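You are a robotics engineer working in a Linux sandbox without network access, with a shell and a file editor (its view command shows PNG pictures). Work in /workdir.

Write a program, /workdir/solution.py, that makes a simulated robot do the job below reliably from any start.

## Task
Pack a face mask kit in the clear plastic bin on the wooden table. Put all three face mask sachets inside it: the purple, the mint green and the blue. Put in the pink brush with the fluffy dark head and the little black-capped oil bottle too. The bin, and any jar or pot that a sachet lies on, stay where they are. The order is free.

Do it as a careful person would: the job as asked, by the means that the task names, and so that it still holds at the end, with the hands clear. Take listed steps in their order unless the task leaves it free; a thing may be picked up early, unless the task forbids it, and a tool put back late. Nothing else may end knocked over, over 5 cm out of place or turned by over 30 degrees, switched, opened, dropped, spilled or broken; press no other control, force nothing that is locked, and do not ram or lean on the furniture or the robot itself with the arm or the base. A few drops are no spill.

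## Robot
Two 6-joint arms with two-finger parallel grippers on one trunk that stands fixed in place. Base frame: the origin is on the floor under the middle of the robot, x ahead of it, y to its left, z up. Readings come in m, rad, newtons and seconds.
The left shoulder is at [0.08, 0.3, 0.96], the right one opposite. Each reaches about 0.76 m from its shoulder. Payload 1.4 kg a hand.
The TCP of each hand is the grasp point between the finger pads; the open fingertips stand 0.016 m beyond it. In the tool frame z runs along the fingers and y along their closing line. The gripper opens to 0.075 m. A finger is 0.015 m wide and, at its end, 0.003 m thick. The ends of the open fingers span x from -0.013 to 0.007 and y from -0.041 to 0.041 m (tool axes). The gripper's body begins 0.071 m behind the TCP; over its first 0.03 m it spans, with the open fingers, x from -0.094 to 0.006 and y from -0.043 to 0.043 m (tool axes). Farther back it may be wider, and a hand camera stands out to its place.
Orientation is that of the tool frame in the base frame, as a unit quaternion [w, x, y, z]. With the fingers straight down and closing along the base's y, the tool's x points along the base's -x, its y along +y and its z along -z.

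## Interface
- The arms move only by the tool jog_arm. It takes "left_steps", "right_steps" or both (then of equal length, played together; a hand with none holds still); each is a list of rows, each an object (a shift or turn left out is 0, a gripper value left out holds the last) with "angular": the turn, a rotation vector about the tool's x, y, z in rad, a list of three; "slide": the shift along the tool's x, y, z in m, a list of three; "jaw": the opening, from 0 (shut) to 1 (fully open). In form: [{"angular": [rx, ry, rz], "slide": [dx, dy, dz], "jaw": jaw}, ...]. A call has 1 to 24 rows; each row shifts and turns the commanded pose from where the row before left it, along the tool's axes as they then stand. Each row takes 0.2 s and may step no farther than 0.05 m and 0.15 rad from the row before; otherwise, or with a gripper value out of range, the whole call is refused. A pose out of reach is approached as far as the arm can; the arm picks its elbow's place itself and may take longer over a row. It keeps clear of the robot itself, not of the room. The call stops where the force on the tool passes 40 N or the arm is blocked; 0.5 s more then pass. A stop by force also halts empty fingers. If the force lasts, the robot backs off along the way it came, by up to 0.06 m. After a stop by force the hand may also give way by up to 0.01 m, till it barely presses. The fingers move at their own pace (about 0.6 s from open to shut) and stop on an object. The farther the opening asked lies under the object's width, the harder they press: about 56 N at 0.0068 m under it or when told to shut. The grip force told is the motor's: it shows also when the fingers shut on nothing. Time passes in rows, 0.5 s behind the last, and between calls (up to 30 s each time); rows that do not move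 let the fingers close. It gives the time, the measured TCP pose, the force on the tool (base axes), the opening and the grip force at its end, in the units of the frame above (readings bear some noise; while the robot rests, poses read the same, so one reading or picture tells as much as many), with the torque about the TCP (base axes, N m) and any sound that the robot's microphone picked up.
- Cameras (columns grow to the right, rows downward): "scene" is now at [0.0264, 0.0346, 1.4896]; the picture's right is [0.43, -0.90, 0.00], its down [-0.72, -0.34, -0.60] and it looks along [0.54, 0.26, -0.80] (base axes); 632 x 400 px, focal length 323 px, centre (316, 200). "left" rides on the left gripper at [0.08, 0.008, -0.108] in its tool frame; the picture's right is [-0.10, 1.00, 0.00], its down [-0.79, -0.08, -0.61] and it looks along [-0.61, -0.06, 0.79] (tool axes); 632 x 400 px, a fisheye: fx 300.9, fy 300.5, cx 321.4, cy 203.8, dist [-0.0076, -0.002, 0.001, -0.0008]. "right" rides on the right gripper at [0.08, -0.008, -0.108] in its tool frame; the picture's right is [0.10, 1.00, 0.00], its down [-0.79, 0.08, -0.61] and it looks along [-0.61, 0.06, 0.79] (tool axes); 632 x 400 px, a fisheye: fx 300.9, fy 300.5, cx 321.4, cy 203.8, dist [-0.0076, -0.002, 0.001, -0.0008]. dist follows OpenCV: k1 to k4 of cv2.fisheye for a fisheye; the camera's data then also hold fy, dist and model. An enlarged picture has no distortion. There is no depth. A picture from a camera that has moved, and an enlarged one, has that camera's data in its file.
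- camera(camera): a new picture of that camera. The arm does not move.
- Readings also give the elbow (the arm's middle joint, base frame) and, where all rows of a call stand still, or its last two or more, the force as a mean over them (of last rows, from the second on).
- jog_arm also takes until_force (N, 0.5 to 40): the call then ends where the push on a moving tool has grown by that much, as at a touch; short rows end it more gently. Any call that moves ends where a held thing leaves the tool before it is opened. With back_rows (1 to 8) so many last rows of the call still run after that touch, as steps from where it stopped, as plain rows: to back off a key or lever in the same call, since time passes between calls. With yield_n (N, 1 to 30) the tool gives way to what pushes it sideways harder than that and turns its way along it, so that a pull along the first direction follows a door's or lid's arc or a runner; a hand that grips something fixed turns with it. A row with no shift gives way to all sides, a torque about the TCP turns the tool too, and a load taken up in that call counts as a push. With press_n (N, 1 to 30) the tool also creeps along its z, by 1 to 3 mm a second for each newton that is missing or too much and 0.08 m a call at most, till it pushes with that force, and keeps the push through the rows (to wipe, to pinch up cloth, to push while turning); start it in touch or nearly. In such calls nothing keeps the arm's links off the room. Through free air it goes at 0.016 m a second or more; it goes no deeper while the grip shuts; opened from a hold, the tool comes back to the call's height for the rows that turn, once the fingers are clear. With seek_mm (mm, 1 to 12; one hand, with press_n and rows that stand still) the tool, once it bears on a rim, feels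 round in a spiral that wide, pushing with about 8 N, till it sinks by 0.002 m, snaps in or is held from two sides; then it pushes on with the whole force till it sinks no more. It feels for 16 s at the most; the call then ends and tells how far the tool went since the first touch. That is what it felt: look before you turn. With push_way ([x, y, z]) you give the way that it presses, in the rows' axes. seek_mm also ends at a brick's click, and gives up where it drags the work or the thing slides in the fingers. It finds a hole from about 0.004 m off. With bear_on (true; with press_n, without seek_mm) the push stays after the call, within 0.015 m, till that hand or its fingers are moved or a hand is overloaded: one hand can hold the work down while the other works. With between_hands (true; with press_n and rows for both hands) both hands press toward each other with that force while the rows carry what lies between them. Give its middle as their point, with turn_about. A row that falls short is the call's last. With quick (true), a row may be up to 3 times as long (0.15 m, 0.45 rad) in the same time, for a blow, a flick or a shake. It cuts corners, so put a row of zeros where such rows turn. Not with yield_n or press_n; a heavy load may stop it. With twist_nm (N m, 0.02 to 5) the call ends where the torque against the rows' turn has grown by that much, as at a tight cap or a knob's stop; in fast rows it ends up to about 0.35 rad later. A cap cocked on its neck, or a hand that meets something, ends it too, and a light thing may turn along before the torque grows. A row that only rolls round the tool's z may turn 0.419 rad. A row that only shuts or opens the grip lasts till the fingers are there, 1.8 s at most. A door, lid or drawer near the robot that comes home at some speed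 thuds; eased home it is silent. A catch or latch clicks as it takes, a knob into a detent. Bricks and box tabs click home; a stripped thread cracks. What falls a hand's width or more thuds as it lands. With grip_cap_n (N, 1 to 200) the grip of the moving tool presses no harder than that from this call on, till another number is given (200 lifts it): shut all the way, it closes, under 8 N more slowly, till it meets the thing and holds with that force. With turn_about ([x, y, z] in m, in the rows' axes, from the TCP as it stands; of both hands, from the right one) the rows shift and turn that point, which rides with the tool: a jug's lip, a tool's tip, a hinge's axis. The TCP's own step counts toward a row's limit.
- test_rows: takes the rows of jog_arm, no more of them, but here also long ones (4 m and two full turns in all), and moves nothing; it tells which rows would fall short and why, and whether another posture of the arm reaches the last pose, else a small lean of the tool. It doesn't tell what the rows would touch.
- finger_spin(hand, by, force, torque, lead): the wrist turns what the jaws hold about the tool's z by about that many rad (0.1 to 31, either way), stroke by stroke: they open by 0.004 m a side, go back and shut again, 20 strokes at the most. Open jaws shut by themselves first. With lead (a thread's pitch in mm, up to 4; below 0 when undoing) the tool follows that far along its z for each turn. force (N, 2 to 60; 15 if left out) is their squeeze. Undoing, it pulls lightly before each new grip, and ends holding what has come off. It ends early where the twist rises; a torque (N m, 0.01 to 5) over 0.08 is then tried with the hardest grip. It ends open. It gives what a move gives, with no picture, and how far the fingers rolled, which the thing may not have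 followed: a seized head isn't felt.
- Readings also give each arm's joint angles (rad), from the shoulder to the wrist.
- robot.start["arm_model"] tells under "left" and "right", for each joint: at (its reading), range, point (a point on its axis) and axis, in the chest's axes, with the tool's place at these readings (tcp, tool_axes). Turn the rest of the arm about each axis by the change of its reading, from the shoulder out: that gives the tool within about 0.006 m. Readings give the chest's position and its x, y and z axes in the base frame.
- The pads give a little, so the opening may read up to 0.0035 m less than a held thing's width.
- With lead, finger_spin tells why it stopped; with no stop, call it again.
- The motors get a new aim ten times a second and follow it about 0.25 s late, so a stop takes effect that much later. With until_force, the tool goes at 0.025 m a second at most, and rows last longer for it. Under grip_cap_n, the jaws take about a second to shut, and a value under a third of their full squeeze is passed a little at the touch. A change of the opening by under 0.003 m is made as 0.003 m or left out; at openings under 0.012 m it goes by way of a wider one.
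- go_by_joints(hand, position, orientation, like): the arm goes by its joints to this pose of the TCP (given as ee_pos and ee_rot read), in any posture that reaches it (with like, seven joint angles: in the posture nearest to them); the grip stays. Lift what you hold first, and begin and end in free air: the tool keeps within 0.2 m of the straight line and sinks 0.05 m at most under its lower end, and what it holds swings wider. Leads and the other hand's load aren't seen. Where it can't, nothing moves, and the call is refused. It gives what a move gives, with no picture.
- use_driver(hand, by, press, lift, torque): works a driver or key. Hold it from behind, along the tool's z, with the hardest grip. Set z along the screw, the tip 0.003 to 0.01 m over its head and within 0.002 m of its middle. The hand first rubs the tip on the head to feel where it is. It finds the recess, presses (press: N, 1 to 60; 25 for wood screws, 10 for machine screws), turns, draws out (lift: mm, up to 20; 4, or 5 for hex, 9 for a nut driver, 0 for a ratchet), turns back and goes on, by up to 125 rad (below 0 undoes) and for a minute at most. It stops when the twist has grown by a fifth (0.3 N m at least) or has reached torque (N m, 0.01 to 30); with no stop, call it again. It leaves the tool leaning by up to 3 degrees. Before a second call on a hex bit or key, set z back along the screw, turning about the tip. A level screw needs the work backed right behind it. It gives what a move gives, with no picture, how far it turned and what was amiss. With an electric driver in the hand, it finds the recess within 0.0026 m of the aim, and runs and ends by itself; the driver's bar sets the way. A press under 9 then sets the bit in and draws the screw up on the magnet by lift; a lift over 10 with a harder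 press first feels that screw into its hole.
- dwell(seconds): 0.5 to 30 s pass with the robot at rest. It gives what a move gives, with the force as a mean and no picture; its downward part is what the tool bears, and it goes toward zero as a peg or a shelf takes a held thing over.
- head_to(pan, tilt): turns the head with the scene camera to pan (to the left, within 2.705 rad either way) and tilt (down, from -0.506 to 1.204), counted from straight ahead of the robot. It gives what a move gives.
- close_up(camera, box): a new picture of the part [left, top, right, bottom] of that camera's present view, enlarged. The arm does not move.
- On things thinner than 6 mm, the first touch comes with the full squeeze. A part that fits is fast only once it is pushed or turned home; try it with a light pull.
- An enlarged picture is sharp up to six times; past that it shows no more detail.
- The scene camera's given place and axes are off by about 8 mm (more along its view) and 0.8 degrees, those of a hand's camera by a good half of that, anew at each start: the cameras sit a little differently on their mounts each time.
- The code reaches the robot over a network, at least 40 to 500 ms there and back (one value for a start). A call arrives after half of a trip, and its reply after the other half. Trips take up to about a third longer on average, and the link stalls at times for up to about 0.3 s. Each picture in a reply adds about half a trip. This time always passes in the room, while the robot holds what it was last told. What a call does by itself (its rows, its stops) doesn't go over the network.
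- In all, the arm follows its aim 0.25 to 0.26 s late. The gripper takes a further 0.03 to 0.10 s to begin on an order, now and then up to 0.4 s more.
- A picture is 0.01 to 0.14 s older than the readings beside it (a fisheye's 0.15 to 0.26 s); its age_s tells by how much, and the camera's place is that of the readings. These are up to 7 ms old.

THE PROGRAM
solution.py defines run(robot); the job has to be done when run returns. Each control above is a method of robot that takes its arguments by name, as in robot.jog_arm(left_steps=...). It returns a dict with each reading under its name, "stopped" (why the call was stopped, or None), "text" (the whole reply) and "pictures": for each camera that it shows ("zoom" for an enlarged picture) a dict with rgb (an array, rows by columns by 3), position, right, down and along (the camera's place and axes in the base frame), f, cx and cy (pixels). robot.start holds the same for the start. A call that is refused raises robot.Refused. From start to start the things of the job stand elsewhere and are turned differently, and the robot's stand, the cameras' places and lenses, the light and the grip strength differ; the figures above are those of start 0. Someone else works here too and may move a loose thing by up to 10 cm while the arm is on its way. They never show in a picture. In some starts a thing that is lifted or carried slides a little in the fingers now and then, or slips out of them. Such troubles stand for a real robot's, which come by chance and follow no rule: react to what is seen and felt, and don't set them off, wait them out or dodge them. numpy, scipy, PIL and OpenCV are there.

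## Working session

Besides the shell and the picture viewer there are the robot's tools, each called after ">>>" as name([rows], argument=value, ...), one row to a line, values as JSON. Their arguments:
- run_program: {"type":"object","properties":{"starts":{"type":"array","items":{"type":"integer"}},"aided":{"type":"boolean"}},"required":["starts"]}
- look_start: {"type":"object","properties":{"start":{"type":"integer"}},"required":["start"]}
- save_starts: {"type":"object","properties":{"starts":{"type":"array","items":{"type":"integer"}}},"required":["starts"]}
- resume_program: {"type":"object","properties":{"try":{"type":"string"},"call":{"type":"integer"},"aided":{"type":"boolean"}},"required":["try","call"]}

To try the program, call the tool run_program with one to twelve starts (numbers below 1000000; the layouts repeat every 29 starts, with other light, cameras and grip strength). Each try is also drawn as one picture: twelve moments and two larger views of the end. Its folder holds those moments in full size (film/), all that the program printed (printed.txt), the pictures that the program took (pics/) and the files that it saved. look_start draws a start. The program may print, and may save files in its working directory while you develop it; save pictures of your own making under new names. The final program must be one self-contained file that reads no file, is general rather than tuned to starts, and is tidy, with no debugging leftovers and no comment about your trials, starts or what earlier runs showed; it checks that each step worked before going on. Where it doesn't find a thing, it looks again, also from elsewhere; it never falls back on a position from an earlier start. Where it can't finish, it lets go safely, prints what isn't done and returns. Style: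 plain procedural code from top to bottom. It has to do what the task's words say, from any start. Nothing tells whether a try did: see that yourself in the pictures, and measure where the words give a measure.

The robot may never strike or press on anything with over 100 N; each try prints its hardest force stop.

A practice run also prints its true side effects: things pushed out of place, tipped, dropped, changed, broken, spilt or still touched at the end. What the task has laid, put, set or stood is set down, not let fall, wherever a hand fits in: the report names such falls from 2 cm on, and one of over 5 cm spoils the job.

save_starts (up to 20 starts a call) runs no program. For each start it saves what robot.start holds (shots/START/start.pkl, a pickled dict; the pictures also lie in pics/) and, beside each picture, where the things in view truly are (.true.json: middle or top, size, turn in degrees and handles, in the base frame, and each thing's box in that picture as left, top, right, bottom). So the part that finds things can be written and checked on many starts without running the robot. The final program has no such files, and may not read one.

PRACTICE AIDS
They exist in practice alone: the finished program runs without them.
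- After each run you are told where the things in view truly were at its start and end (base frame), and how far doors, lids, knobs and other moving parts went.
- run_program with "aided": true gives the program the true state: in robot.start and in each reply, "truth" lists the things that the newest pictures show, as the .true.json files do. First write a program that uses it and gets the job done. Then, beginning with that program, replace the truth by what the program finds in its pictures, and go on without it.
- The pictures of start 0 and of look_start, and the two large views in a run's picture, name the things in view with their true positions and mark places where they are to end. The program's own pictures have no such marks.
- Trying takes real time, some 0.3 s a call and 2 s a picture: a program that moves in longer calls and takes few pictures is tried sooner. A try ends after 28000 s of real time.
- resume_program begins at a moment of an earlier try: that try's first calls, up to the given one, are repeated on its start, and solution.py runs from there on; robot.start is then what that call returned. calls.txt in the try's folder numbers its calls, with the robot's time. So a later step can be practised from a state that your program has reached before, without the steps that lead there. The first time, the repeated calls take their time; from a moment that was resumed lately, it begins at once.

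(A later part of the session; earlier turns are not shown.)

View /workdir/m0.png

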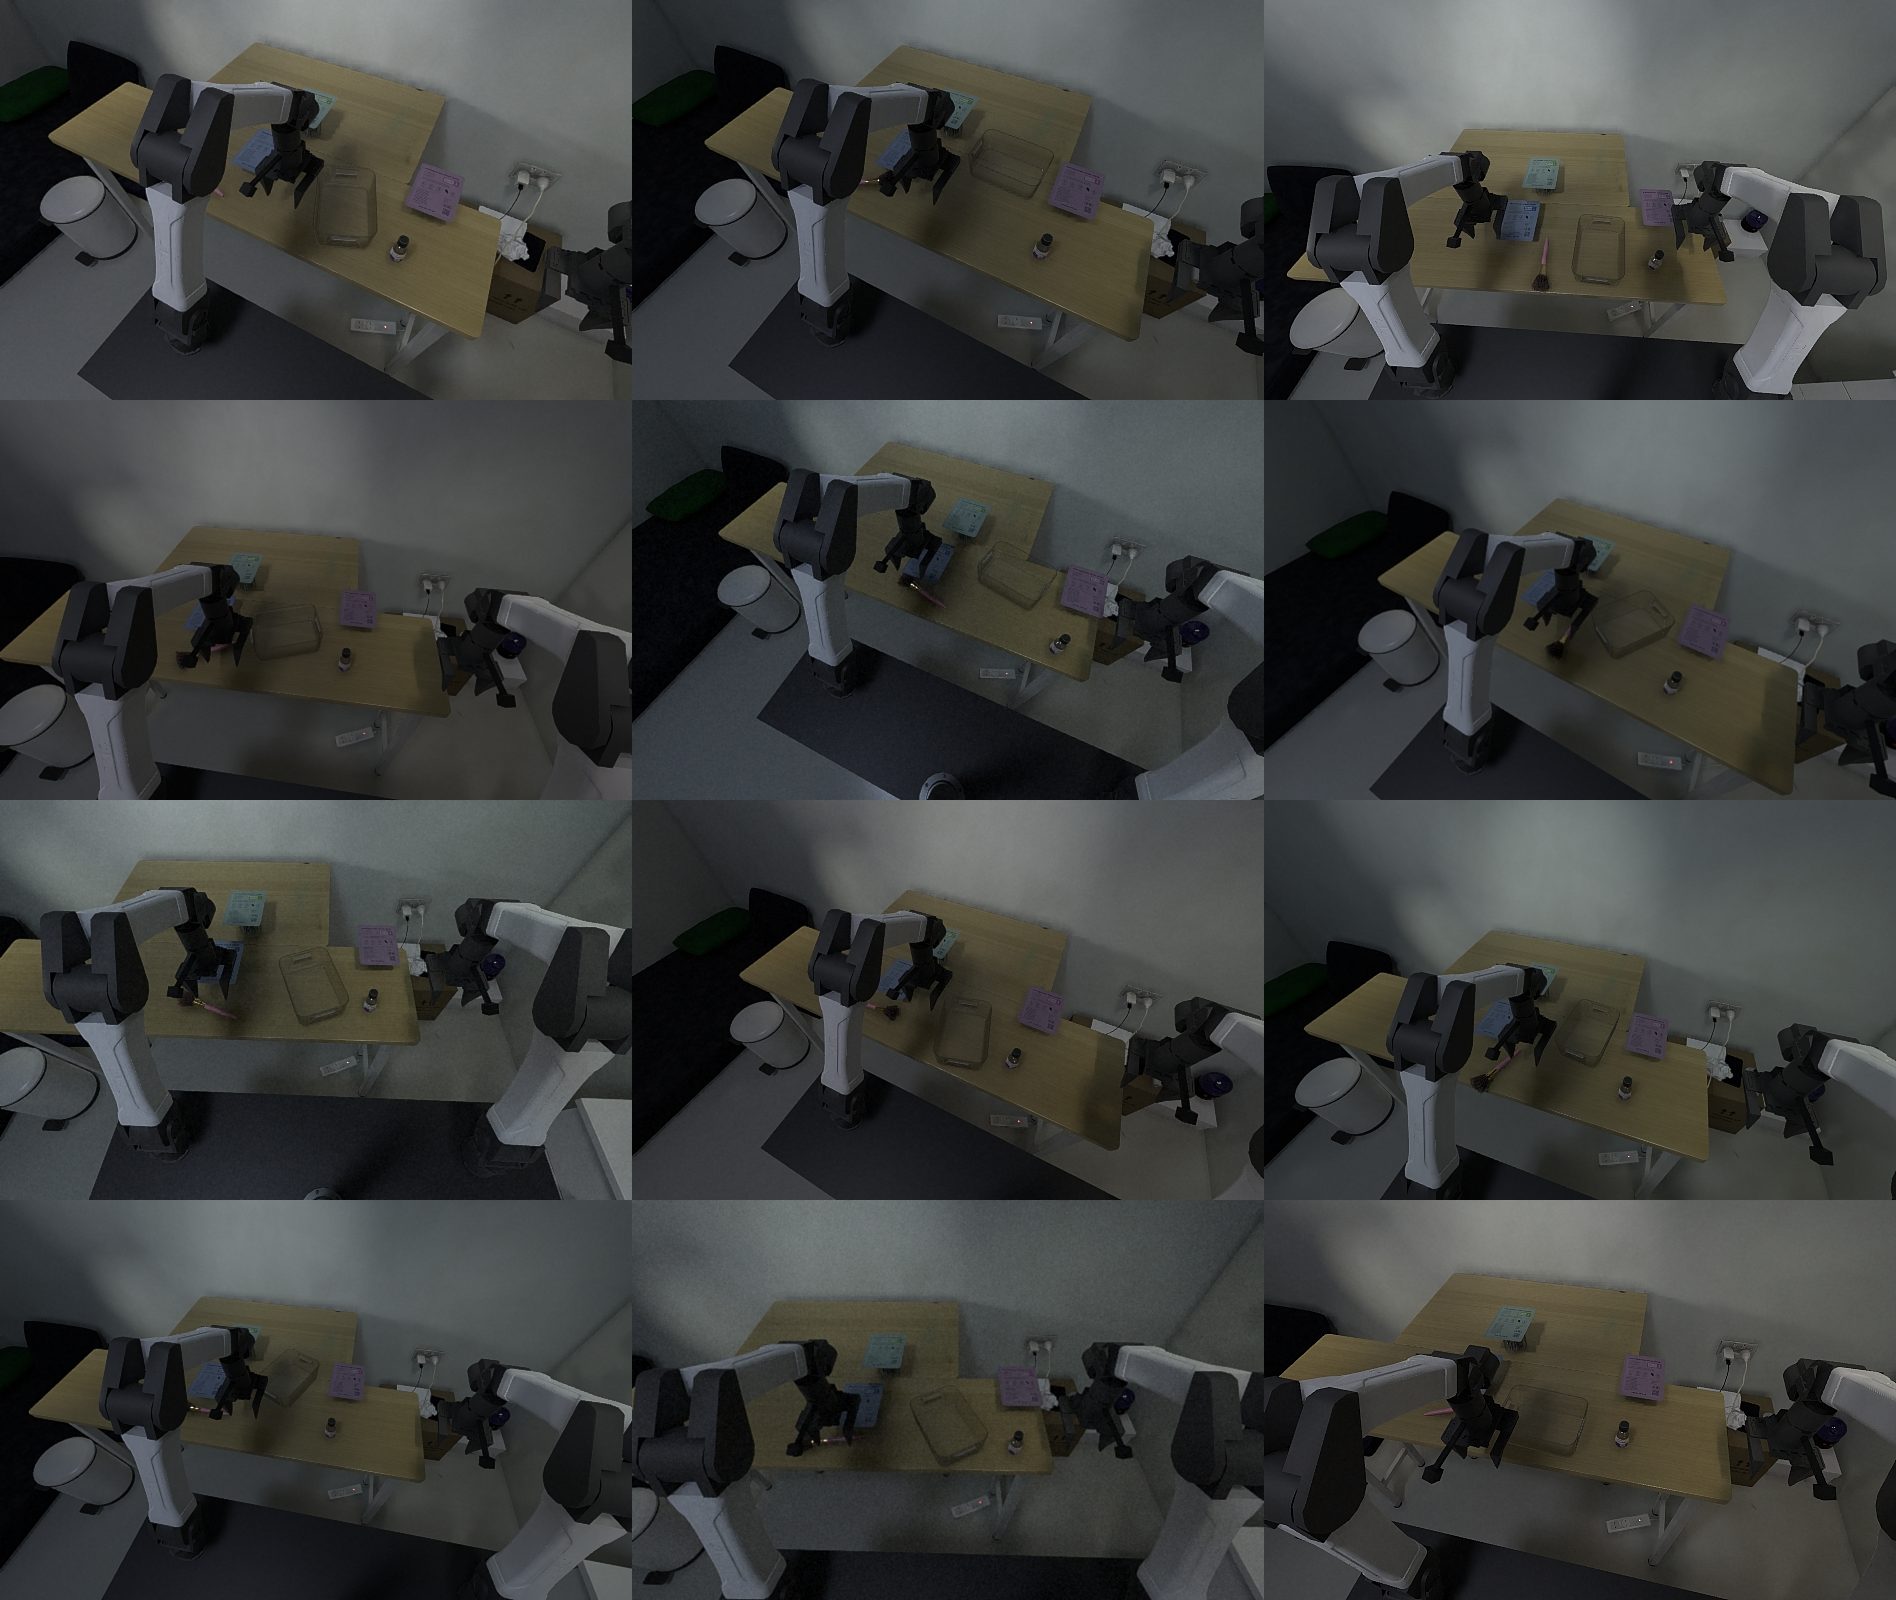

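```bash
cd /workdir; cat > solution.py <<'E'
import numpy as np, time
def run(robot):
    print(robot.start.keys())
    print(robot.start.get('truth'))
    r=robot.jog_arm(left_steps=[{"slide":[0,0,-0.03]}]*4, right_steps=[{"slide":[0,0,-0.03]}]*4)
    print(r['text']); print({k:(v if k not in('pictures','text','truth') else None) for k,v in r.items()}); print(r['pictures'].keys())
    r=robot.jog_arm(left_steps=[{"slide":[0.008,0.04,0]}]*10)
    print(r['text']); print(r['pictures'].keys())
    r=robot.head_to(pan=0.35,tilt=0.95)
    print(r['text']); print(r['pictures'].keys())
    for box in ([250,130,410,280],[150,60,330,200],[380,120,520,280]):
        r=robot.close_up(camera='scene',box=box)
        print(r['text']); print({k:{a:(b if a!='rgb' else b.shape) for a,b in p.items()} for k,p in r['pictures'].items()})
    r=robot.test_rows(left_steps=[{"slide":[0,0,-0.5]}])
    print(r['text'])
    r=robot.go_by_joints(hand='right',position=[0.45,-0.3,1.05],orientation=[0.5,0.5,0.5,0.5])
    print(r['text'])
    r=robot.head_to(pan=-0.7,tilt=0.8)
    r=robot.close_up(camera='scene',box=[200,100,430,300])
    r=robot.camera(camera='right'); print(r['text'])
    r=robot.close_up(camera='right',box=[200,100,430,300])
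    print({k:{a:(b if a!='rgb' else b.shape) for a,b in p.items()} for k,p in r['pictures'].items()})
E
```

```text
(no output)
```

>>> run_program(starts=[0], aided=true)

```text
start 0: the program ran to its end; ended at 11 s after 12 calls; force stops 0; side effects: none; picture: runs/003_start0/film.png
truly, at the start (base frame, m): face mask sachet middle [0.61, -0.019, 0.855], turned -90.0 degrees; clear organiser bin middle [0.47, 0.169, 0.837], turned -68.0 degrees; face mask sachet middle [0.71, 0.391, 0.897], turned -90.0 degrees; face mask sachet middle [0.53, 0.441, 0.855], turned -90.0 degrees; makeup brush middle [0.394, 0.561, 0.816], turned 80.0 degrees; oil dropper bottle middle [0.42, 0.011, 0.84], turned -90.0 degrees; face cream jar middle [0.53, 0.441, 0.825], turned -90.0 degrees; lid middle [0.42, 0.011, 0.874], turned -90.0 degrees; cotton bud pot middle [0.71, 0.391, 0.847], turned -90.0 degrees; clay mask jar middle [0.61, -0.019, 0.825], turned -90.0 degrees
truly, at the end (base frame, m): face mask sachet middle [0.61, -0.019, 0.855], turned -90.0 degrees; clear organiser bin middle [0.47, 0.169, 0.837], turned -68.0 degrees; face mask sachet middle [0.71, 0.391, 0.897], turned -90.0 degrees; face mask sachet middle [0.53, 0.441, 0.855], turned -90.0 degrees; makeup brush middle [0.394, 0.561, 0.816], turned 80.0 degrees; oil dropper bottle middle [0.42, 0.011, 0.84], turned -90.0 degrees; face cream jar middle [0.53, 0.441, 0.825], turned -90.0 degrees; lid middle [0.42, 0.011, 0.874], turned -90.0 degrees; clay mask jar middle [0.61, -0.019, 0.825], turned -90.0 degrees
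t_contact_force: [-2.8, -0.3, -1.5]
right_torque: [-0.04, -0.06, -0.03]
right_finger_gap: 0.075
right_grip_force: 0.0
right_joint angles: [-0.005, 0.443, 0.0, 1.18, 1.517, 1.562, -0.005]
right_elbow: [0.193, -0.301, 1.199]
chest position: [0.0, -0.0, 0.9598]
chest axes: [[1.0, 0.0, 0.0], [0.0, 1.0, 0.0], [0.0, 0.0, 1.0]]
head pan, tilt: [0.351, 0.951]
dict_keys([])
2.67 times; it has an f, cx and cy of its own
{'zoom': {'position': array([0.0279, 0.0271, 1.4878]), 'right': array([ 0.3444, -0.9388,  0.    ]), 'down': array([-0.7639, -0.2802, -0.5813]), 'along': array([ 0.5458,  0.2002, -0.8137]), 'f': 860.3, 'cx': 278.7, 'cy': 186.7, 'age_s': 0.088, 'rgb': (400, 632, 3)}}
2.86 times; it has an f, cx and cy of its own
{'zoom': {'position': array([0.0279, 0.0271, 1.4878]), 'right': array([ 0.3444, -0.9388,  0.    ]), 'down': array([-0.7639, -0.2802, -0.5813]), 'along': array([ 0.5458,  0.2002, -0.8137]), 'f': 921.7, 'cx': 533.1, 'cy': 400.0, 'age_s': 0.111, 'rgb': (400, 632, 3)}}
2.50 times; it has an f, cx and cy of its own
{'zoom': {'position': array([0.0279, 0.0271, 1.4878]), 'right': array([ 0.3444, -0.9388,  0.    ]), 'down': array([-0.7639, -0.2802, -0.5813]), 'along': array([ 0.5458,  0.2002, -0.8137]), 'f': 806.5, 'cx': -19.0, 'cy': 200.0, 'age_s': 0.101, 'rgb': (400, 632, 3)}}
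left hand would fall short: row 1 (row 1: joint 4 at its end (1 is at the shoulder); short by 0.499 m and 0.0 rad; no clear posture reaches the last pose from here)
clock: 7.6
left_ee_pos: [0.3557, 0.5009, 1.0025]
left_ee_rot: [0.002, -0.003, 1.0, 0.002]
left_contact_force: [-0.4, -1.3, -0.5]
left_torque: [0.0, 0.01, 0.01]
left_finger_gap: 0.075
left_grip_force: 0.1
left_joint angles: [-0.534, 0.499, 0.0, 1.107, 1.529, 1.571, -0.531]
left_elbow: [0.186, 0.3751, 1.1918]
right_ee_pos: [0.4531, -0.3002, 1.0508]
right_ee_rot: [0.501, 0.499, 0.502, 0.498]
right_contact_force: [4.8, 1.2, -1.1]
right_torque: [-0.07, 0.02, -0.11]
right_finger_gap: 0.075
right_grip_force: 0.0
right_joint angles: [-0.192, -0.197, 0.0, 2.735, -0.965, 1.379, 1.566]
right_elbow: [0.0289, -0.2939, 1.2189]
chest position: [0.0, -0.0, 0.9598]
chest axes: [[1.0, -0.0001, 0.0], [0.0001, 1.0, 0.0], [0.0, 0.0, 1.0]]
head pan, tilt: [0.351, 0.951]
taken
{'zoom': {'position': array([ 0.3452, -0.2209,  1.0419]), 'right': array([0.0022, 0.1041, 0.9945]), 'down': array([-0.6119, -0.7865,  0.0837]), 'along': array([ 0.7909, -0.6088,  0.062 ]), 'f': 750.0, 'cx': 335.2, 'cy': 327.2, 'age_s': 0.219, 'rgb': (632, 632, 3)}}
```

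```bash
cd /workdir; ls -R runs/003_start0; cat runs/003_start0/calls.txt; head -c 5000 runs/003_start0/printed.txt | tail -c 3400
```

```text
runs/003_start0:
calls.txt
film
film.png
pics
printed.txt
solution.py

runs/003_start0/film:
00_0s.png
01_0s.png
02_5s.png
03_5s.png
04_5s.png
05_5s.png
06_10s.png
07_10s.png
08_10s.png
09_10s.png
10_11s.png
11_11s.png

runs/003_start0/pics:
000_left.json
000_left.png
000_right.json
000_right.png
000_scene.json
000_scene.png
004_zoom.json
004_zoom.png
005_zoom.json
005_zoom.png
007_zoom.json
007_zoom.png
011_zoom.json
011_zoom.png
012_right.json
012_right.png
013_zoom.json
013_zoom.png
1 1.5 s jog_arm
2 3.4 s jog_arm
3 4.6 s head_to
4 4.9 s close_up
5 5.2 s close_up
6 5.5 s close_up
7 5.7 s test_rows
8 7.6 s go_by_joints
9 9.6 s head_to
10 9.8 s close_up
11 10.1 s camera
12 10.3 s close_up
entre': [0.71, 0.391, 0.847], 'size': [0.074, 0.074, 0.095], 'yaw': -90.0, 'tilt': 0, 'foot_top_z': [0.8, 0.895]}, {'name': 'clay mask jar', 'centre': [0.61, -0.019, 0.825], 'size': [0.064, 0.064, 0.049], 'yaw': -90.0, 'tilt': 0, 'foot_top_z': [0.8, 0.849]}]
clock: 1.5
left_ee_pos: [0.3958, 0.3009, 1.0033]
left_ee_rot: [-0.002, 0.0, 1.0, -0.003]
left_contact_force: [0.6, 0.2, -0.4]
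left_torque: [-0.01, -0.08, 0.03]
left_finger_gap: 0.075
left_grip_force: 0.1
left_joint angles: [-0.005, 0.44, 0.0, 1.192, 1.513, 1.566, -0.005]
left_elbow: [0.1921, 0.3008, 1.1991]
right_ee_pos: [0.3974, -0.3004, 1.0049]
right_ee_rot: [0.001, 0.0, 1.0, 0.004]
right_contact_force: [-4.9, 0.8, -2.4]
right_torque: [-0.01, -0.09, -0.05]
right_finger_gap: 0.075
right_grip_force: 0.0
right_joint angles: [-0.005, 0.443, 0.0, 1.182, 1.517, 1.562, -0.005]
right_elbow: [0.1928, -0.3012, 1.1979]
left joints allow a turn about the tool's z of: [2.094, -2.094]
right joints allow a turn about the tool's z of: [2.094, -2.094]
chest position: [0.0, -0.0, 0.9598]
chest axes: [[1.0, 0.0, 0.0], [0.0, 1.0, 0.0], [0.0, 0.0, 1.0]]
head pan, tilt: [0.445, 0.929]
{'stopped': None, 'text': None, 'clock': 1.5, 'left_ee_pos': [0.3958, 0.3009, 1.0033], 'left_ee_rot': [-0.002, 0.0, 1.0, -0.003], 'left_contact_force': [0.6, 0.2, -0.4], 'left_torque': [-0.01, -0.08, 0.03], 'left_finger_gap': 0.075, 'left_grip_force': 0.1, 'left_joint angles': [-0.005, 0.44, 0.0, 1.192, 1.513, 1.566, -0.005], 'left_elbow': [0.1921, 0.3008, 1.1991], 'right_ee_pos': [0.3974, -0.3004, 1.0049], 'right_ee_rot': [0.001, 0.0, 1.0, 0.004], 'right_contact_force': [-4.9, 0.8, -2.4], 'right_torque': [-0.01, -0.09, -0.05], 'right_finger_gap': 0.075, 'right_grip_force': 0.0, 'right_joint angles': [-0.005, 0.443, 0.0, 1.182, 1.517, 1.562, -0.005], 'right_elbow': [0.1928, -0.3012, 1.1979], "left joints allow a turn about the tool's z of": [2.094, -2.094], "right joints allow a turn about the tool's z of": [2.094, -2.094], 'chest position': [0.0, -0.0, 0.9598], 'chest axes': [[1.0, 0.0, 0.0], [0.0, 1.0, 0.0], [0.0, 0.0, 1.0]], 'head pan, tilt': [0.445, 0.929], 'truth': None, 'pictures': None}
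dict_keys([])
clock: 3.4
left_ee_pos: [0.3559, 0.5006, 1.0025]
left_ee_rot: [0.002, -0.002, 1.0, 0.002]
left_contact_force: [-2.2, -0.8, -0.8]
left_torque: [0.0, -0.02, 0.01]
left_finger_gap: 0.075
left_grip_force: 0.1
left_joint angles: [-0.532, 0.499, 0.0, 1.107, 1.529, 1.571, -0.529]
left_elbow: [0.1858, 0.374, 1.1922]
left hand out of reach, approached as far as the arm can: row 6 (row 6: joint 4 at its end (1 is at the shoulder); short by 0.039 m and 0.0 rad)
right_ee_pos: [0.3973, -0.3007, 1.0051]
right_ee_rot: [0.001, 0.0, 1.0, 0.004]
right_contact_force: [-1.6, 0.0, -1.4]
right_torque: [-0.01, -0.04, -0.04]
right_finger_gap: 0.075
right_grip_force: 0.2
right_joint angles: [-0.005, 0.443, 0.0, 1.18, 1.517, 1.562, -0.005]
right_elbow: [0.193, -0.301, 1.199]
left joints allow a turn about the tool's z of: [1.571, -0.175]
chest position: [0.0, -0.0, 0.9598]
chest axes: [[1.0, 0.0, 0.0], [0.0, 1.0, 0.0], [0.0, 0.0, 1.0]]
head pan, tilt: [0.445, 0.929]
dict_keys([])
clock: 4.6
left_ee_pos: [0.3557, 0.5008, 1.0025]
left_ee_rot: [0.002, -0.003, 1.0, 0.002]
left_contact_force: [-2.0, -0.8, -0.5]
left_torque: [0.04, 0.02, 0.04]
left_finger_gap: 0.075
left_grip_force: 0.0
left_joint angles: [-0.534, 0.499, 0.0, 1.107, 1.529, 1.571, -0.52
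```

View /workdir/runs/003_start0/film.png

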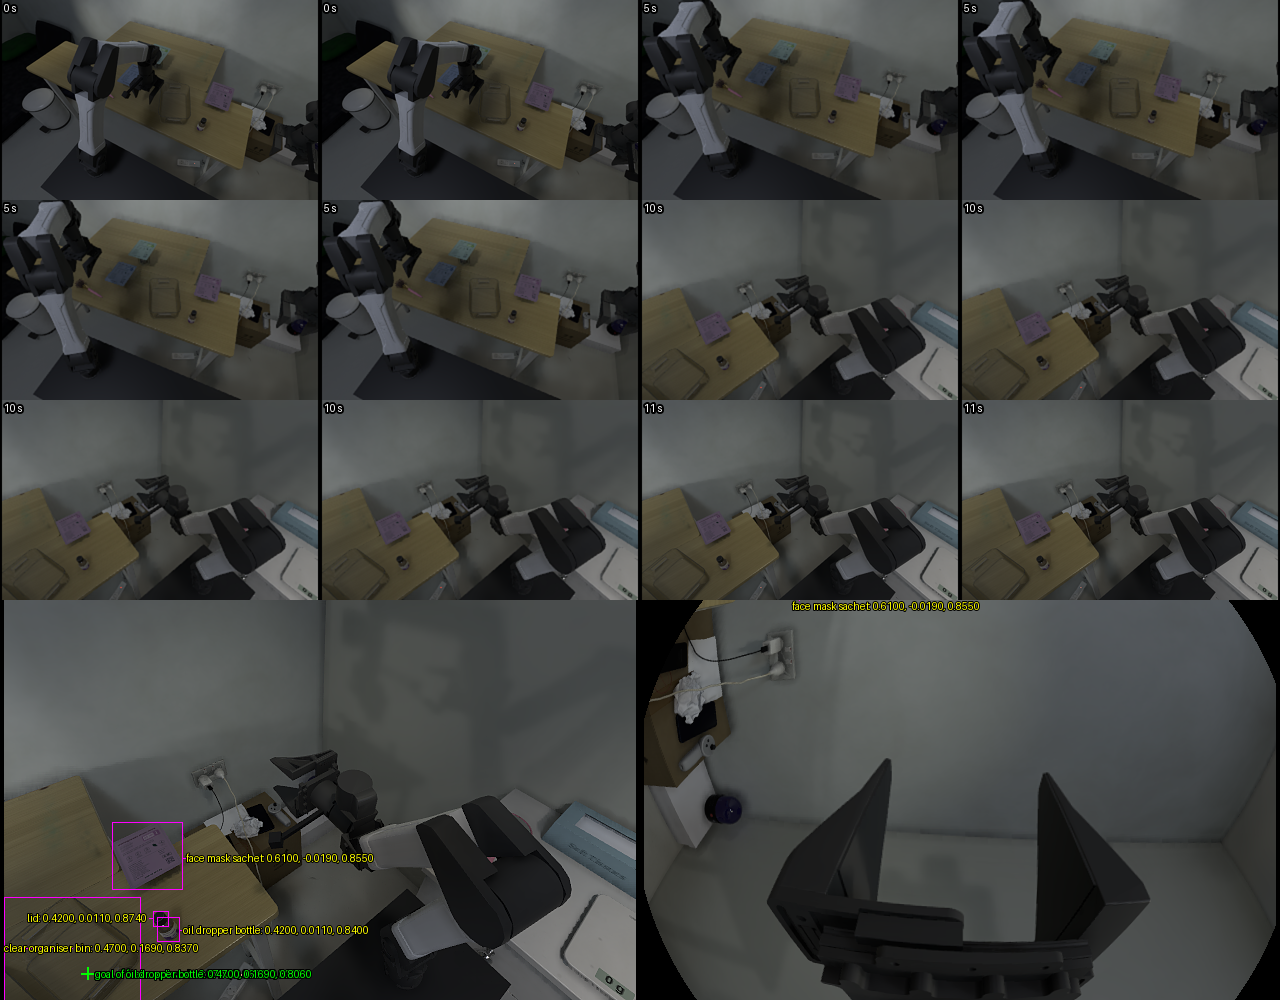

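```bash
cd /workdir; cat > mont.py <<'E'
import sys,numpy as np,cv2
# usage: mont.py out cols gain files...
out,cols,g=sys.argv[1],int(sys.argv[2]),float(sys.argv[3]); ims=[cv2.imread(f) for f in sys.argv[4:]]
H=max(i.shape[0] for i in ims);W=max(i.shape[1] for i in ims)
rows=-(-len(ims)//cols); M=np.zeros((rows*H,cols*W,3),np.uint8)
for k,(i,f) in enumerate(zip(ims,sys.argv[4:])):
    i=np.clip(i*g,0,255).astype(np.uint8); cv2.putText(i,f.split('/')[-1][:-4],(4,14),0,0.45,(0,255,255),1)
    M[k//cols*H:k//cols*H+i.shape[0],k%cols*W:k%cols*W+i.shape[1]]=i
cv2.imwrite(out,M)
E
p=runs/003_start0/pics; python3 mont.py m.png 2 1.7 $p/004_zoom.png $p/005_zoom.png $p/007_zoom.png $p/011_zoom.png
```

```text
(no output)
```

View /workdir/m.png

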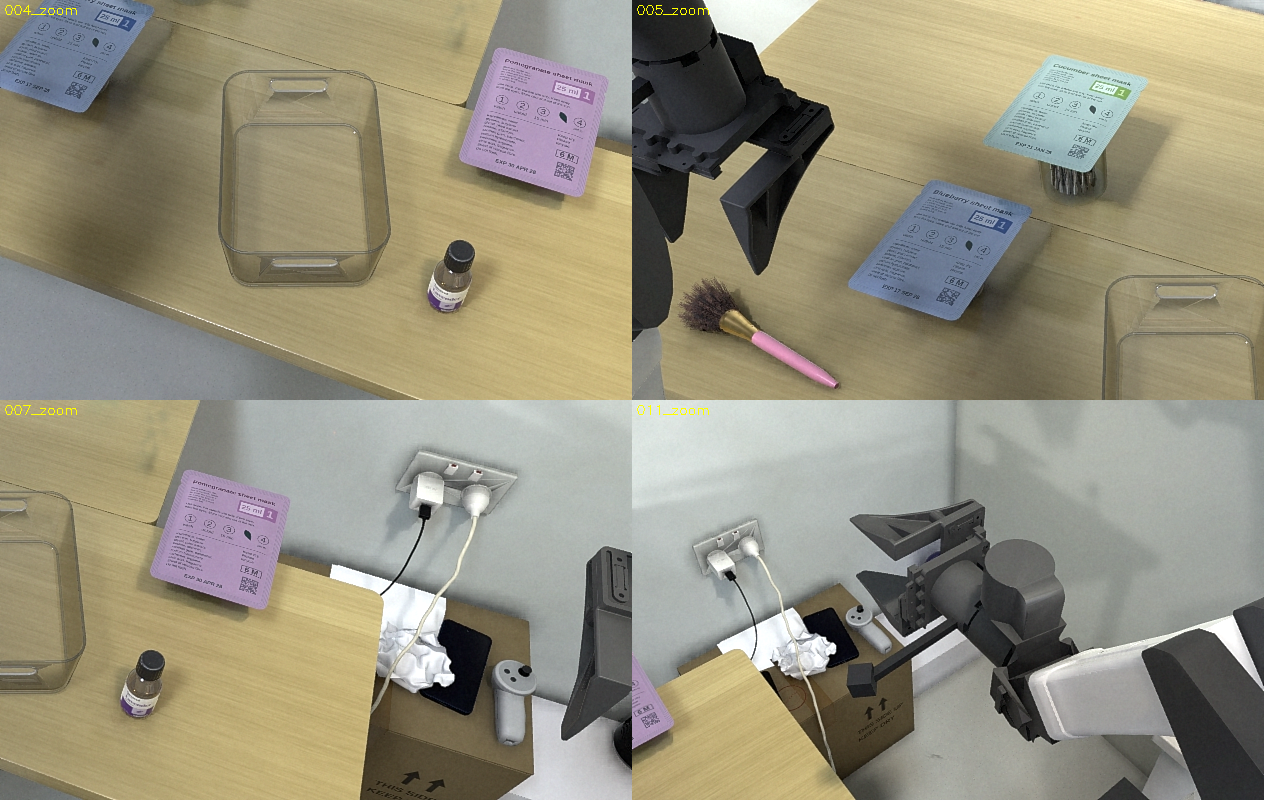

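```bash
mkdir -p /workdir/dev; cd /workdir; cat > dev/base.py <<'E'
import numpy as np, cv2, pickle
from scipy.spatial.transform import Rotation as Rot
np.set_printoptions(precision=4,suppress=True,linewidth=160)
def q2R(q): return Rot.from_quat([q[1],q[2],q[3],q[0]]).as_matrix()
def R2q(R):
    x,y,z,w=Rot.from_matrix(R).as_quat(); return [float(w),float(x),float(y),float(z)]
def rv(v): return Rot.from_rotvec(v).as_matrix()
def logR(R): return Rot.from_matrix(R).as_rotvec()
def side_R(az,pitch,sg):
    z=np.array([np.cos(pitch)*np.cos(az),np.cos(pitch)*np.sin(az),-np.sin(pitch)])
    y=sg*np.array([np.sin(pitch)*np.cos(az),np.sin(pitch)*np.sin(az),np.cos(pitch)])
    return np.column_stack([np.cross(y,z),y,z])
def fk(model,q,chest=np.array([0,0,0.96])):
    R=np.eye(3);t=np.zeros(3)
    for i in range(7):
        a=np.array(model['axis'][i]);n=np.linalg.norm(a)
        if n<0.5: continue
        Ri=rv(a/n*(q[i]-model['at'][i]));p=np.array(model['point'][i])
        t=t+R@(p-Ri@p);R=R@Ri
    return R@np.array(model['tcp'])+t+chest, R@np.array(model['tool_axes']).T
class S: pass
st=S()
def init(robot):
    st.robot=robot; st.r=robot.start
def pose(h): return np.array(st.r[h+'_ee_pos']),q2R(st.r[h+'_ee_rot'])
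def note(tag,h):
    r=st.r; print(tag,'t',r['clock'],'p',r[h+'_ee_pos'],'F',r[h+'_contact_force'],'gap',r[h+'_finger_gap'],r[h+'_grip_force'],'q',r[h+'_joint angles'],r['stopped'],[l for l in r['text'].split('\n') if not l.startswith(('left_','right_','clock','chest','head','left joints','right joints'))])
def move(h,p,R,step=0.03,astep=0.1,jaw=None,**kw):
    p0,R0=pose(h); w=logR(R0.T@R); d=np.array(p)-p0
    n=int(max(1,np.ceil(np.linalg.norm(d)/step),np.ceil(np.linalg.norm(w)/astep)))
    rows=[]
    for i in range(n):
        Ri=R0@rv(w*i/n); row={'slide':(Ri.T@d/n).tolist(),'angular':(w/n).tolist()}
        if jaw is not None: row['jaw']=jaw
        rows.append(row)
    for i in range(0,n,24):
        st.r=st.robot.jog_arm(**{h+'_steps':rows[i:i+24]},**kw)
        if st.r['stopped']: break
    return st.r
def jaw(h,v,**kw):
    st.r=st.robot.jog_arm(**{h+'_steps':[{'jaw':v}]},**kw); return st.r
def gj(h,p,R,**kw):
    st.r=st.robot.go_by_joints(hand=h,position=[float(v) for v in p],orientation=R2q(R),**kw); return st.r
def zoom_at(P,half,cam=None):
    cam=cam or st.cam
    d=np.array(P)-cam['position'];z=d@cam['along'];u=cam['cx']+cam['f']*(d@cam['right'])/z;v=cam['cy']+cam['f']*(d@cam['down'])/z
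    hw=half*cam['f']/z
    r=st.robot.close_up(camera='scene',box=[int(max(0,u-hw*1.58)),int(max(0,v-hw)),int(min(632,u+hw*1.58)),int(min(400,v+hw))]); return r
def head(pan,tilt):
    st.robot.head_to(pan=pan,tilt=tilt); r=st.robot.camera(camera='scene'); st.cam=r['pictures']['scene']; return r
def things(r,name): return [t for t in r['truth'] if name in t['name']]
E
cat dev/base.py > solution.py; cat >> solution.py <<'E'
def run(robot):
    init(robot)
    for h in('left','right'):
        p,R=pose(h); move(h,p+[0,0,0.1],R)
    head(-0.3,0.9)
    c=st.cam; P=np.array([0.36,-0.15,1.12]); v=P-c['position']; v/=np.linalg.norm(v)
    z=np.array([1,0.3,0.]); z-=v*(z@v); z/=np.linalg.norm(z)
    log=[]
    for k,R in enumerate([np.column_stack([-v,np.cross(z,-v),z]),np.column_stack([np.cross(-v,z),-v,z])]):
        try: gj('right',P+0.05*z,R)
        except robot.Refused as e: print(e); continue
        note('gj','right')
        for j in (1,0):
            jaw('right',j); r=zoom_at(P,0.11); log.append(r)
            log.append(robot.camera(camera='right'))
    pickle.dump(log,open('log_grip.pkl','wb'))
    gj('right',[0.4,-0.35,1.0],side_R(0,0.8,1))
    head(0.45,0.9)
    R=side_R(0.2,0.26,-1)
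    g=np.array([0.53-0.079+0.012,0.441,0.8555])
    gj('left',g-0.05*R[:,2]+[0,0,0.07],R); note('pre','left')
    jaw('left',0.45)
    robot.camera(camera='left')
    move('left',g-0.045*R[:,2]+[0,0,-0.008],R); note('pre2','left')
    move('left',g-0.045*R[:,2]+[0,0,-0.008],R); note('pre2','left')
    robot.camera(camera='left');zoom_at(g,0.1)
    move('left',g,R,step=0.01); note('in','left')
    robot.camera(camera='left');zoom_at(g,0.1)
    jaw('left',0); note('shut','left')
    robot.camera(camera='left');r=zoom_at(g,0.1); print(things(r,'sachet'))
    move('left',g+[0,0,0.1],R,step=0.01); note('up','left')
    r=robot.camera(camera='left');print(things(r,'sachet'));zoom_at(g+[0,0,0.1],0.1)
    move('left',[0.45,0.2,1.0],side_R(0,0.7,-1),step=0.02); note('tilt','left')
    r=robot.camera(camera='left');print(things(r,'sachet'));zoom_at([0.45,0.2,1.0],0.13)
E
```

```text
(no output)
```

>>> run_program(starts=[0], aided=true)

```text
start 0: the program ran to its end; ended at 26 s after 28 calls; force stops 0; side effects: mask blueberry is still touched; picture: runs/004_start0/film.png
truly, at the start (base frame, m): face mask sachet middle [0.61, -0.019, 0.855], turned -90.0 degrees; clear organiser bin middle [0.47, 0.169, 0.837], turned -68.0 degrees; face mask sachet middle [0.71, 0.391, 0.897], turned -90.0 degrees; face mask sachet middle [0.53, 0.441, 0.855], turned -90.0 degrees; makeup brush middle [0.394, 0.561, 0.816], turned 80.0 degrees; oil dropper bottle middle [0.42, 0.011, 0.84], turned -90.0 degrees; face cream jar middle [0.53, 0.441, 0.825], turned -90.0 degrees; lid middle [0.42, 0.011, 0.874], turned -90.0 degrees; cotton bud pot middle [0.71, 0.391, 0.847], turned -90.0 degrees; clay mask jar middle [0.61, -0.019, 0.825], turned -90.0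 degrees
truly, at the end (base frame, m): face mask sachet middle [0.61, -0.019, 0.855], turned -90.0 degrees; clear organiser bin middle [0.47, 0.169, 0.837], turned -68.0 degrees; face mask sachet middle [0.71, 0.391, 0.897], turned -90.0 degrees; face mask sachet middle [0.485, 0.201, 0.944]; makeup brush middle [0.394, 0.561, 0.816], turned 80.0 degrees; oil dropper bottle middle [0.42, 0.011, 0.84], turned -90.0 degrees; lid middle [0.42, 0.011, 0.874], turned -90.0 degrees; lid middle [0.526, 0.441, 0.848], turned -90.0 degrees; face cream jar middle [0.526, 0.441, 0.825], turned -90.0 degrees; cotton bud pot middle [0.71, 0.391, 0.847], turned -90.0 degrees
it found no way there; nothing moved
it found no way there; nothing moved
pre t 10.8 p [0.4175, 0.4328, 0.9361] F [4.2, 2.0, -1.2] gap 0.075 0.1 q [-0.642, 0.098, 0.0, 2.777, -1.007, 1.152, 1.443] None []
pre2 t 13.6 p [0.419, 0.4332, 0.8639] F [-0.1, -0.6, 5.6] gap 0.0339 0.0 q [-0.642, 0.593, 0.0, 2.782, -1.524, 1.147, 1.45] None []
pre2 t 14.5 p [0.4214, 0.4331, 0.8586] F [-2.0, 0.0, 3.3] gap 0.0339 0.0 q [-0.637, 0.62, 0.0, 2.768, -1.531, 1.15, 1.45] None []
in t 16.8 p [0.4622, 0.4403, 0.8581] F [-2.0, -0.5, 0.0] gap 0.0339 0.0 q [-0.572, 0.668, 0.0, 2.616, -1.459, 1.208, 1.471] None []
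shut t 18.5 p [0.463, 0.4407, 0.8581] F [-1.1, -0.3, 1.7] gap 0.0016 55.7 q [-0.569, 0.668, 0.0, 2.615, -1.459, 1.216, 1.475] None []
[{'name': 'face mask sachet', 'centre': [0.61, -0.019, 0.855], 'size': [0.115, 0.158, 0.005], 'yaw': -90.0, 'tilt': 0, 'foot_top_z': [0.853, 0.858]}, {'name': 'face mask sachet', 'centre': [0.71, 0.391, 0.897], 'size': [0.115, 0.158, 0.005], 'yaw': -90.0, 'tilt': 0, 'foot_top_z': [0.895, 0.9]}, {'name': 'face mask sachet', 'centre': [0.533, 0.443, 0.855], 'corners': [[0.614, 0.494, 0.85], [0.459, 0.504, 0.857], [0.452, 0.391, 0.859], [0.607, 0.382, 0.85]], 'top_z': 0.863}]
up t 21.8 p [0.4619, 0.4408, 0.9466] F [0.0, -1.0, -3.7] gap 0.0016 56.0 q [-0.572, 0.169, 0.0, 2.597, -0.892, 1.216, 1.475] None []
[{'name': 'face mask sachet', 'centre': [0.61, -0.019, 0.855], 'size': [0.115, 0.158, 0.005], 'yaw': -90.0, 'tilt': 0, 'foot_top_z': [0.853, 0.858]}, {'name': 'face mask sachet', 'centre': [0.71, 0.391, 0.897], 'size': [0.115, 0.158, 0.005], 'yaw': -90.0, 'tilt': 0, 'foot_top_z': [0.895, 0.9]}, {'name': 'face mask sachet', 'centre': [0.515, 0.442, 0.905], 'corners': [[0.571, 0.494, 0.847], [0.456, 0.502, 0.947], [0.451, 0.39, 0.95], [0.566, 0.381, 0.851]], 'top_z': 0.953}]
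tilt t 25.7 p [0.4486, 0.202, 1.0014] F [-2.3, 0.2, 0.6] gap 0.0015 56.1 q [0.206, -0.208, 0.0, 2.271, 0.209, 1.731, 1.691] None []
[{'name': 'face mask sachet', 'centre': [0.61, -0.019, 0.855], 'size': [0.115, 0.158, 0.005], 'yaw': -90.0, 'tilt': 0, 'foot_top_z': [0.853, 0.858]}, {'name': 'face mask sachet', 'centre': [0.71, 0.391, 0.897], 'size': [0.115, 0.158, 0.005], 'yaw': -90.0, 'tilt': 0, 'foot_top_z': [0.895, 0.9]}, {'name': 'face mask sachet', 'centre': [0.484, 0.196, 0.944], 'corners': [[0.526, 0.244, 0.872], [0.449, 0.26, 1.003], [0.432, 0.149, 1.007], [0.507, 0.133, 0.875]], 'top_z': 1.009}]
```

```bash
cd /workdir; p=runs/004_start0/pics; ls $p | grep png | tr '\n' ' '; python3 mont.py m.png 2 1.7 $(ls $p/*.png | tail -10)
```

```text
000_left.png 000_right.png 000_scene.png 004_scene.png 009_scene.png 012_left.png 016_left.png 017_zoom.png 019_left.png 020_zoom.png 022_left.png 023_zoom.png 026_left.png 027_zoom.png 029_left.png 030_zoom.png 
```

View /workdir/m.png

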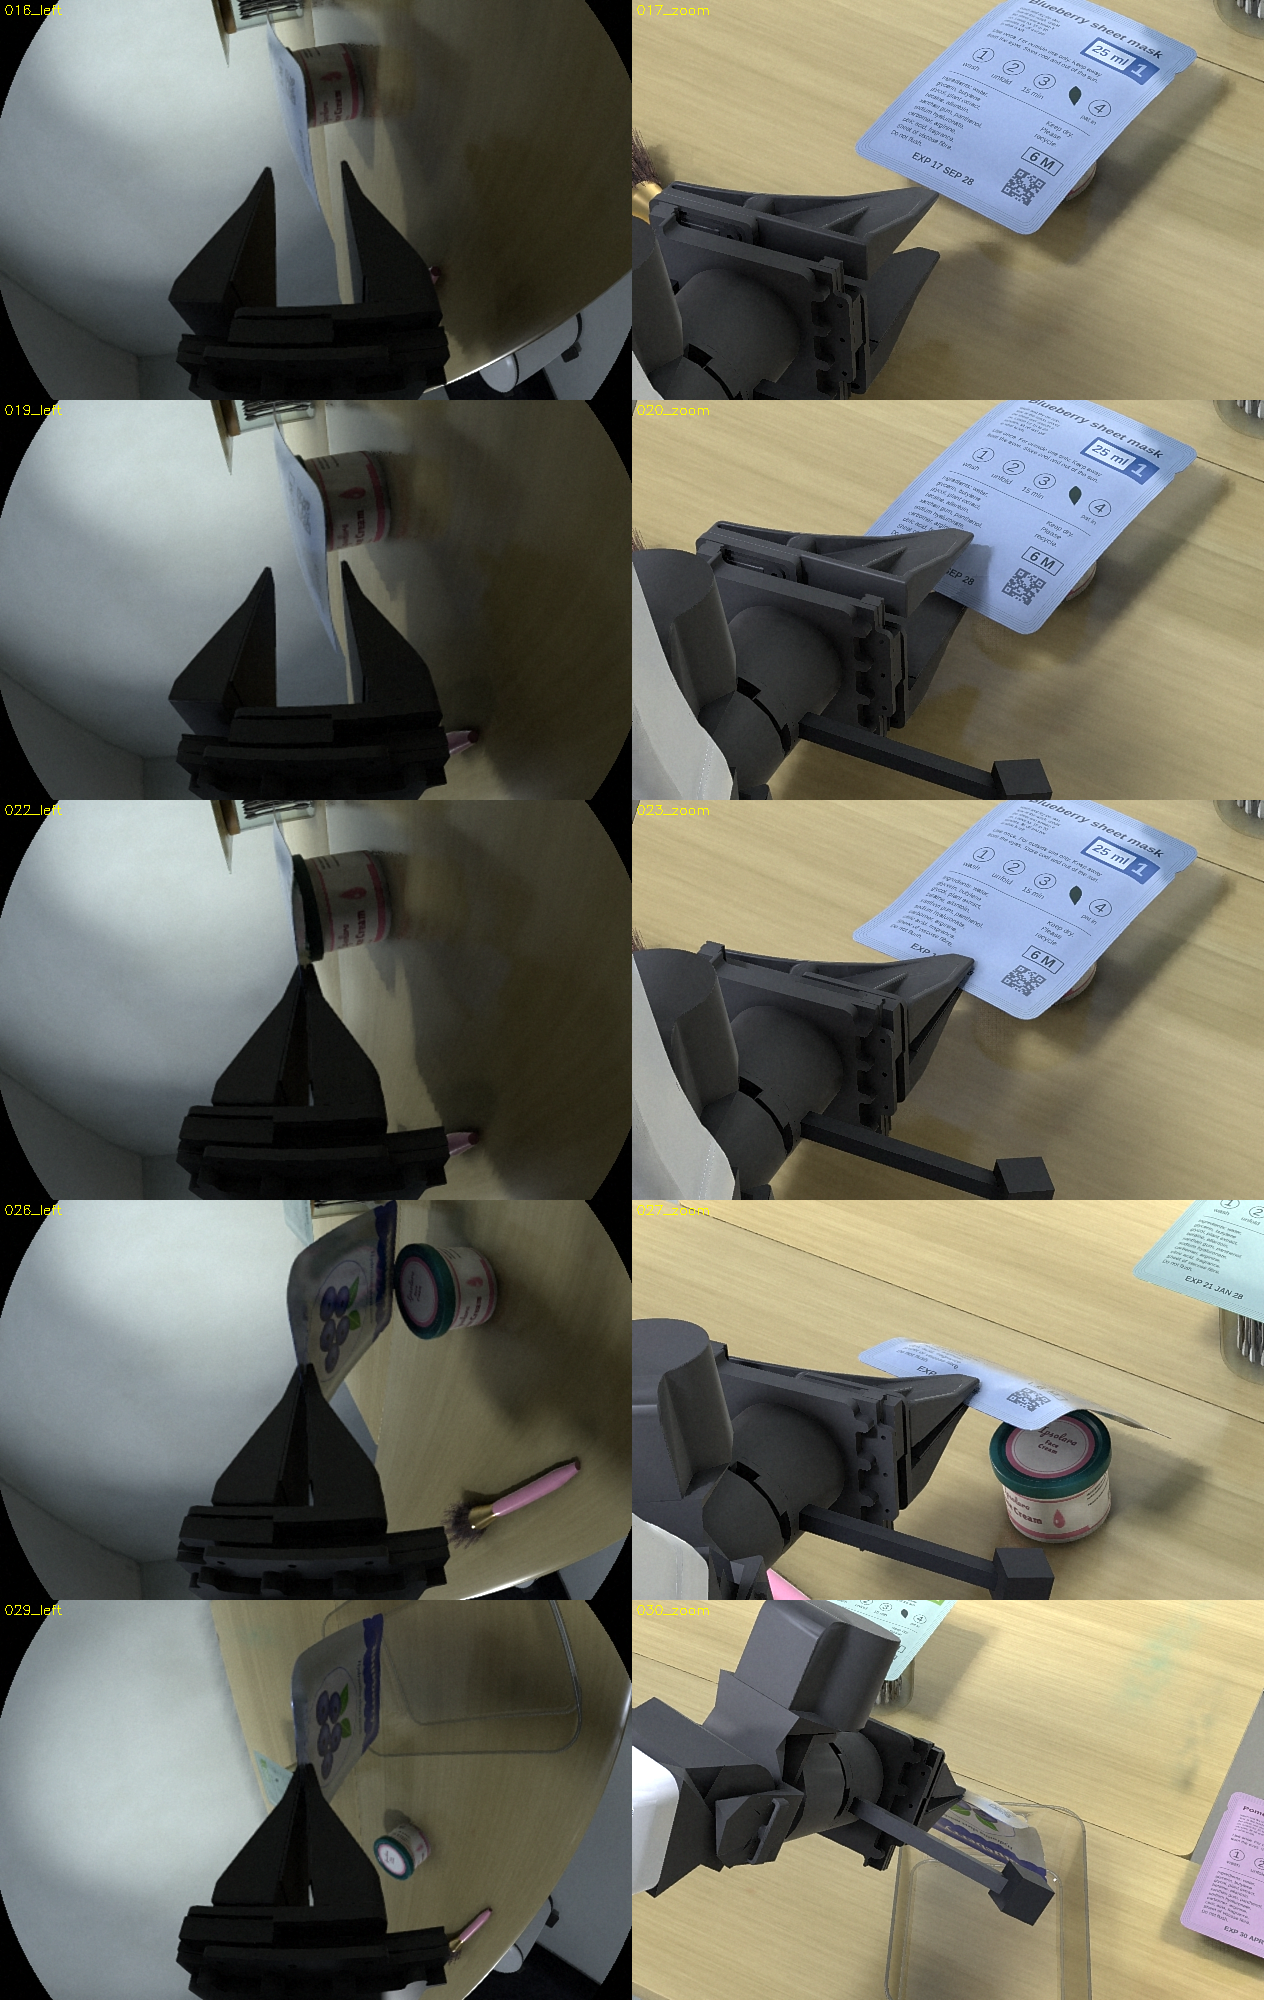

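```bash
cd /workdir; cat >> dev/base.py <<'E'
SIDE={'left':1.0,'right':-1.0}
LIM=np.array([[-2.583,3.019],[-1.536,2.059],[0.30,3.054],[-1.536,1.536],[0.035,3.107],[-2.059,2.059]])
UP,FORE,BEND,WR,TZ,TX=0.2639,0.2523,0.2404,0.074,0.1663,0.0439
def ik(h,p,R):
    s=SIDE[h]; p=np.asarray(p,float)
    x,z=R[...,0],R[...,2]
    W=p-TZ*z-TX*x-np.array([0.06,0.3*s,0.96])
    az=np.arctan2(W[...,1],W[...,0]); c,n=np.cos(az),np.sin(az)
    zr=z[...,0]*c+z[...,1]*n; zl=-z[...,0]*n+z[...,1]*c
    th=np.arctan2(zr,z[...,2])%(2*np.pi)
    r=np.hypot(W[...,0],W[...,1])-0.02-WR*np.sin(th); hh=W[...,2]-WR*np.cos(th)
    ce=(r*r+hh*hh-UP*UP-FORE*FORE)/(2*UP*FORE)
    e=np.arccos(np.clip(ce,-1,1))
    q2=np.arctan2(r,hh)-np.arctan2(FORE*np.sin(e),UP+FORE*np.cos(e))
    q3=e+BEND; q4=th-q2-q3
    a=np.arcsin(np.clip(zl,-1,1))
    b=np.stack([np.cos(th)*c,np.cos(th)*n,-np.sin(th)],-1)
    roll=np.arctan2((np.cross(b,x)*z).sum(-1),(b*x).sum(-1))
    q=np.stack([-s*az,q2,q3,q4,np.pi/2+s*a,-s*roll],-1)
    m=np.minimum(q-LIM[:,0],LIM[:,1]-q).min(-1)
    return q,np.where(np.abs(ce)>1,-1.0,m)
E
cat > t.py <<'E'
exec(open('dev/base.py').read())
d=pickle.load(open('shots/0/start.pkl','rb'))
rng=np.random.default_rng(0)
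for h in('left','right'):
    for k in range(4):
        q=np.array([rng.uniform(-1,1),rng.uniform(-.5,1),0,rng.uniform(.8,2.5),rng.uniform(-1,1),rng.uniform(.6,2.4),rng.uniform(-2,2)])
        p,R=fk(d['arm_model'][h],q); print(h,np.delete(q,2)-ik(h,p,R)[0])
c=np.array([0.035,-0.01,1.49])
for P in ([0.36,0,1.1],[0.4,-0.05,1.1],[0.42,-0.05,1.05]):
  P=np.array(P);v=P-c;v/=np.linalg.norm(v)
  for a in (0.6,0.9,1.2):
    z=np.array([np.cos(a),np.sin(a),0]); z-=v*(z@v); z/=np.linalg.norm(z)
    print(P,a,[float(ik('right',P+0.05*z,R)[1].round(2)) for R in [np.column_stack([-v,np.cross(z,-v),z]),np.column_stack([v,np.cross(z,v),z]),np.column_stack([np.cross(-v,z),-v,z]),np.column_stack([np.cross(v,z),v,z])]])
E
python3 t.py
```

```text
left [-0.0004 -0.0002  0.0005 -6.2833  0.      0.0003]
left [ 0.0002  0.0005 -0.0003 -0.     -0.0001  0.0004]
left [-0.0002 -0.0002 -0.0001  0.0004 -0.0002  0.0001]
left [-0.0003 -0.0004  0.0005 -0.0001 -0.0001  0.0002]
right [-0.0002  0.0013 -0.0005 -0.001   0.     -0.0003]
right [ 0.0004  0.0001 -0.0003  0.0001  0.0003 -0.    ]
right [ 0.0004  0.0008 -0.0004 -0.0005  0.      0.0003]
right [-0.      0.0005 -0.0008  0.0002 -0.0001 -0.0001]
[0.36 0.   1.1 ] 0.6 [-0.67, -0.02, -0.09, -0.21]
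[0.36 0.   1.1 ] 0.9 [-0.67, 0.23, 0.17, -0.02]
[0.36 0.   1.1 ] 1.2 [-0.61, 0.48, 0.43, -0.03]
[ 0.4  -0.05  1.1 ] 0.6 [-0.65, 0.05, -0.01, -0.17]
[ 0.4  -0.05  1.1 ] 0.9 [-0.62, 0.31, 0.26, -0.04]
[ 0.4  -0.05  1.1 ] 1.2 [-0.52, 0.59, 0.57, -0.12]
[ 0.42 -0.05  1.05] 0.6 [-0.69, -0.16, -0.19, -0.33]
[ 0.42 -0.05  1.05] 0.9 [-0.65, 0.08, 0.07, -0.15]
[ 0.42 -0.05  1.05] 1.2 [-0.56, 0.37, 0.37, -0.07]
```

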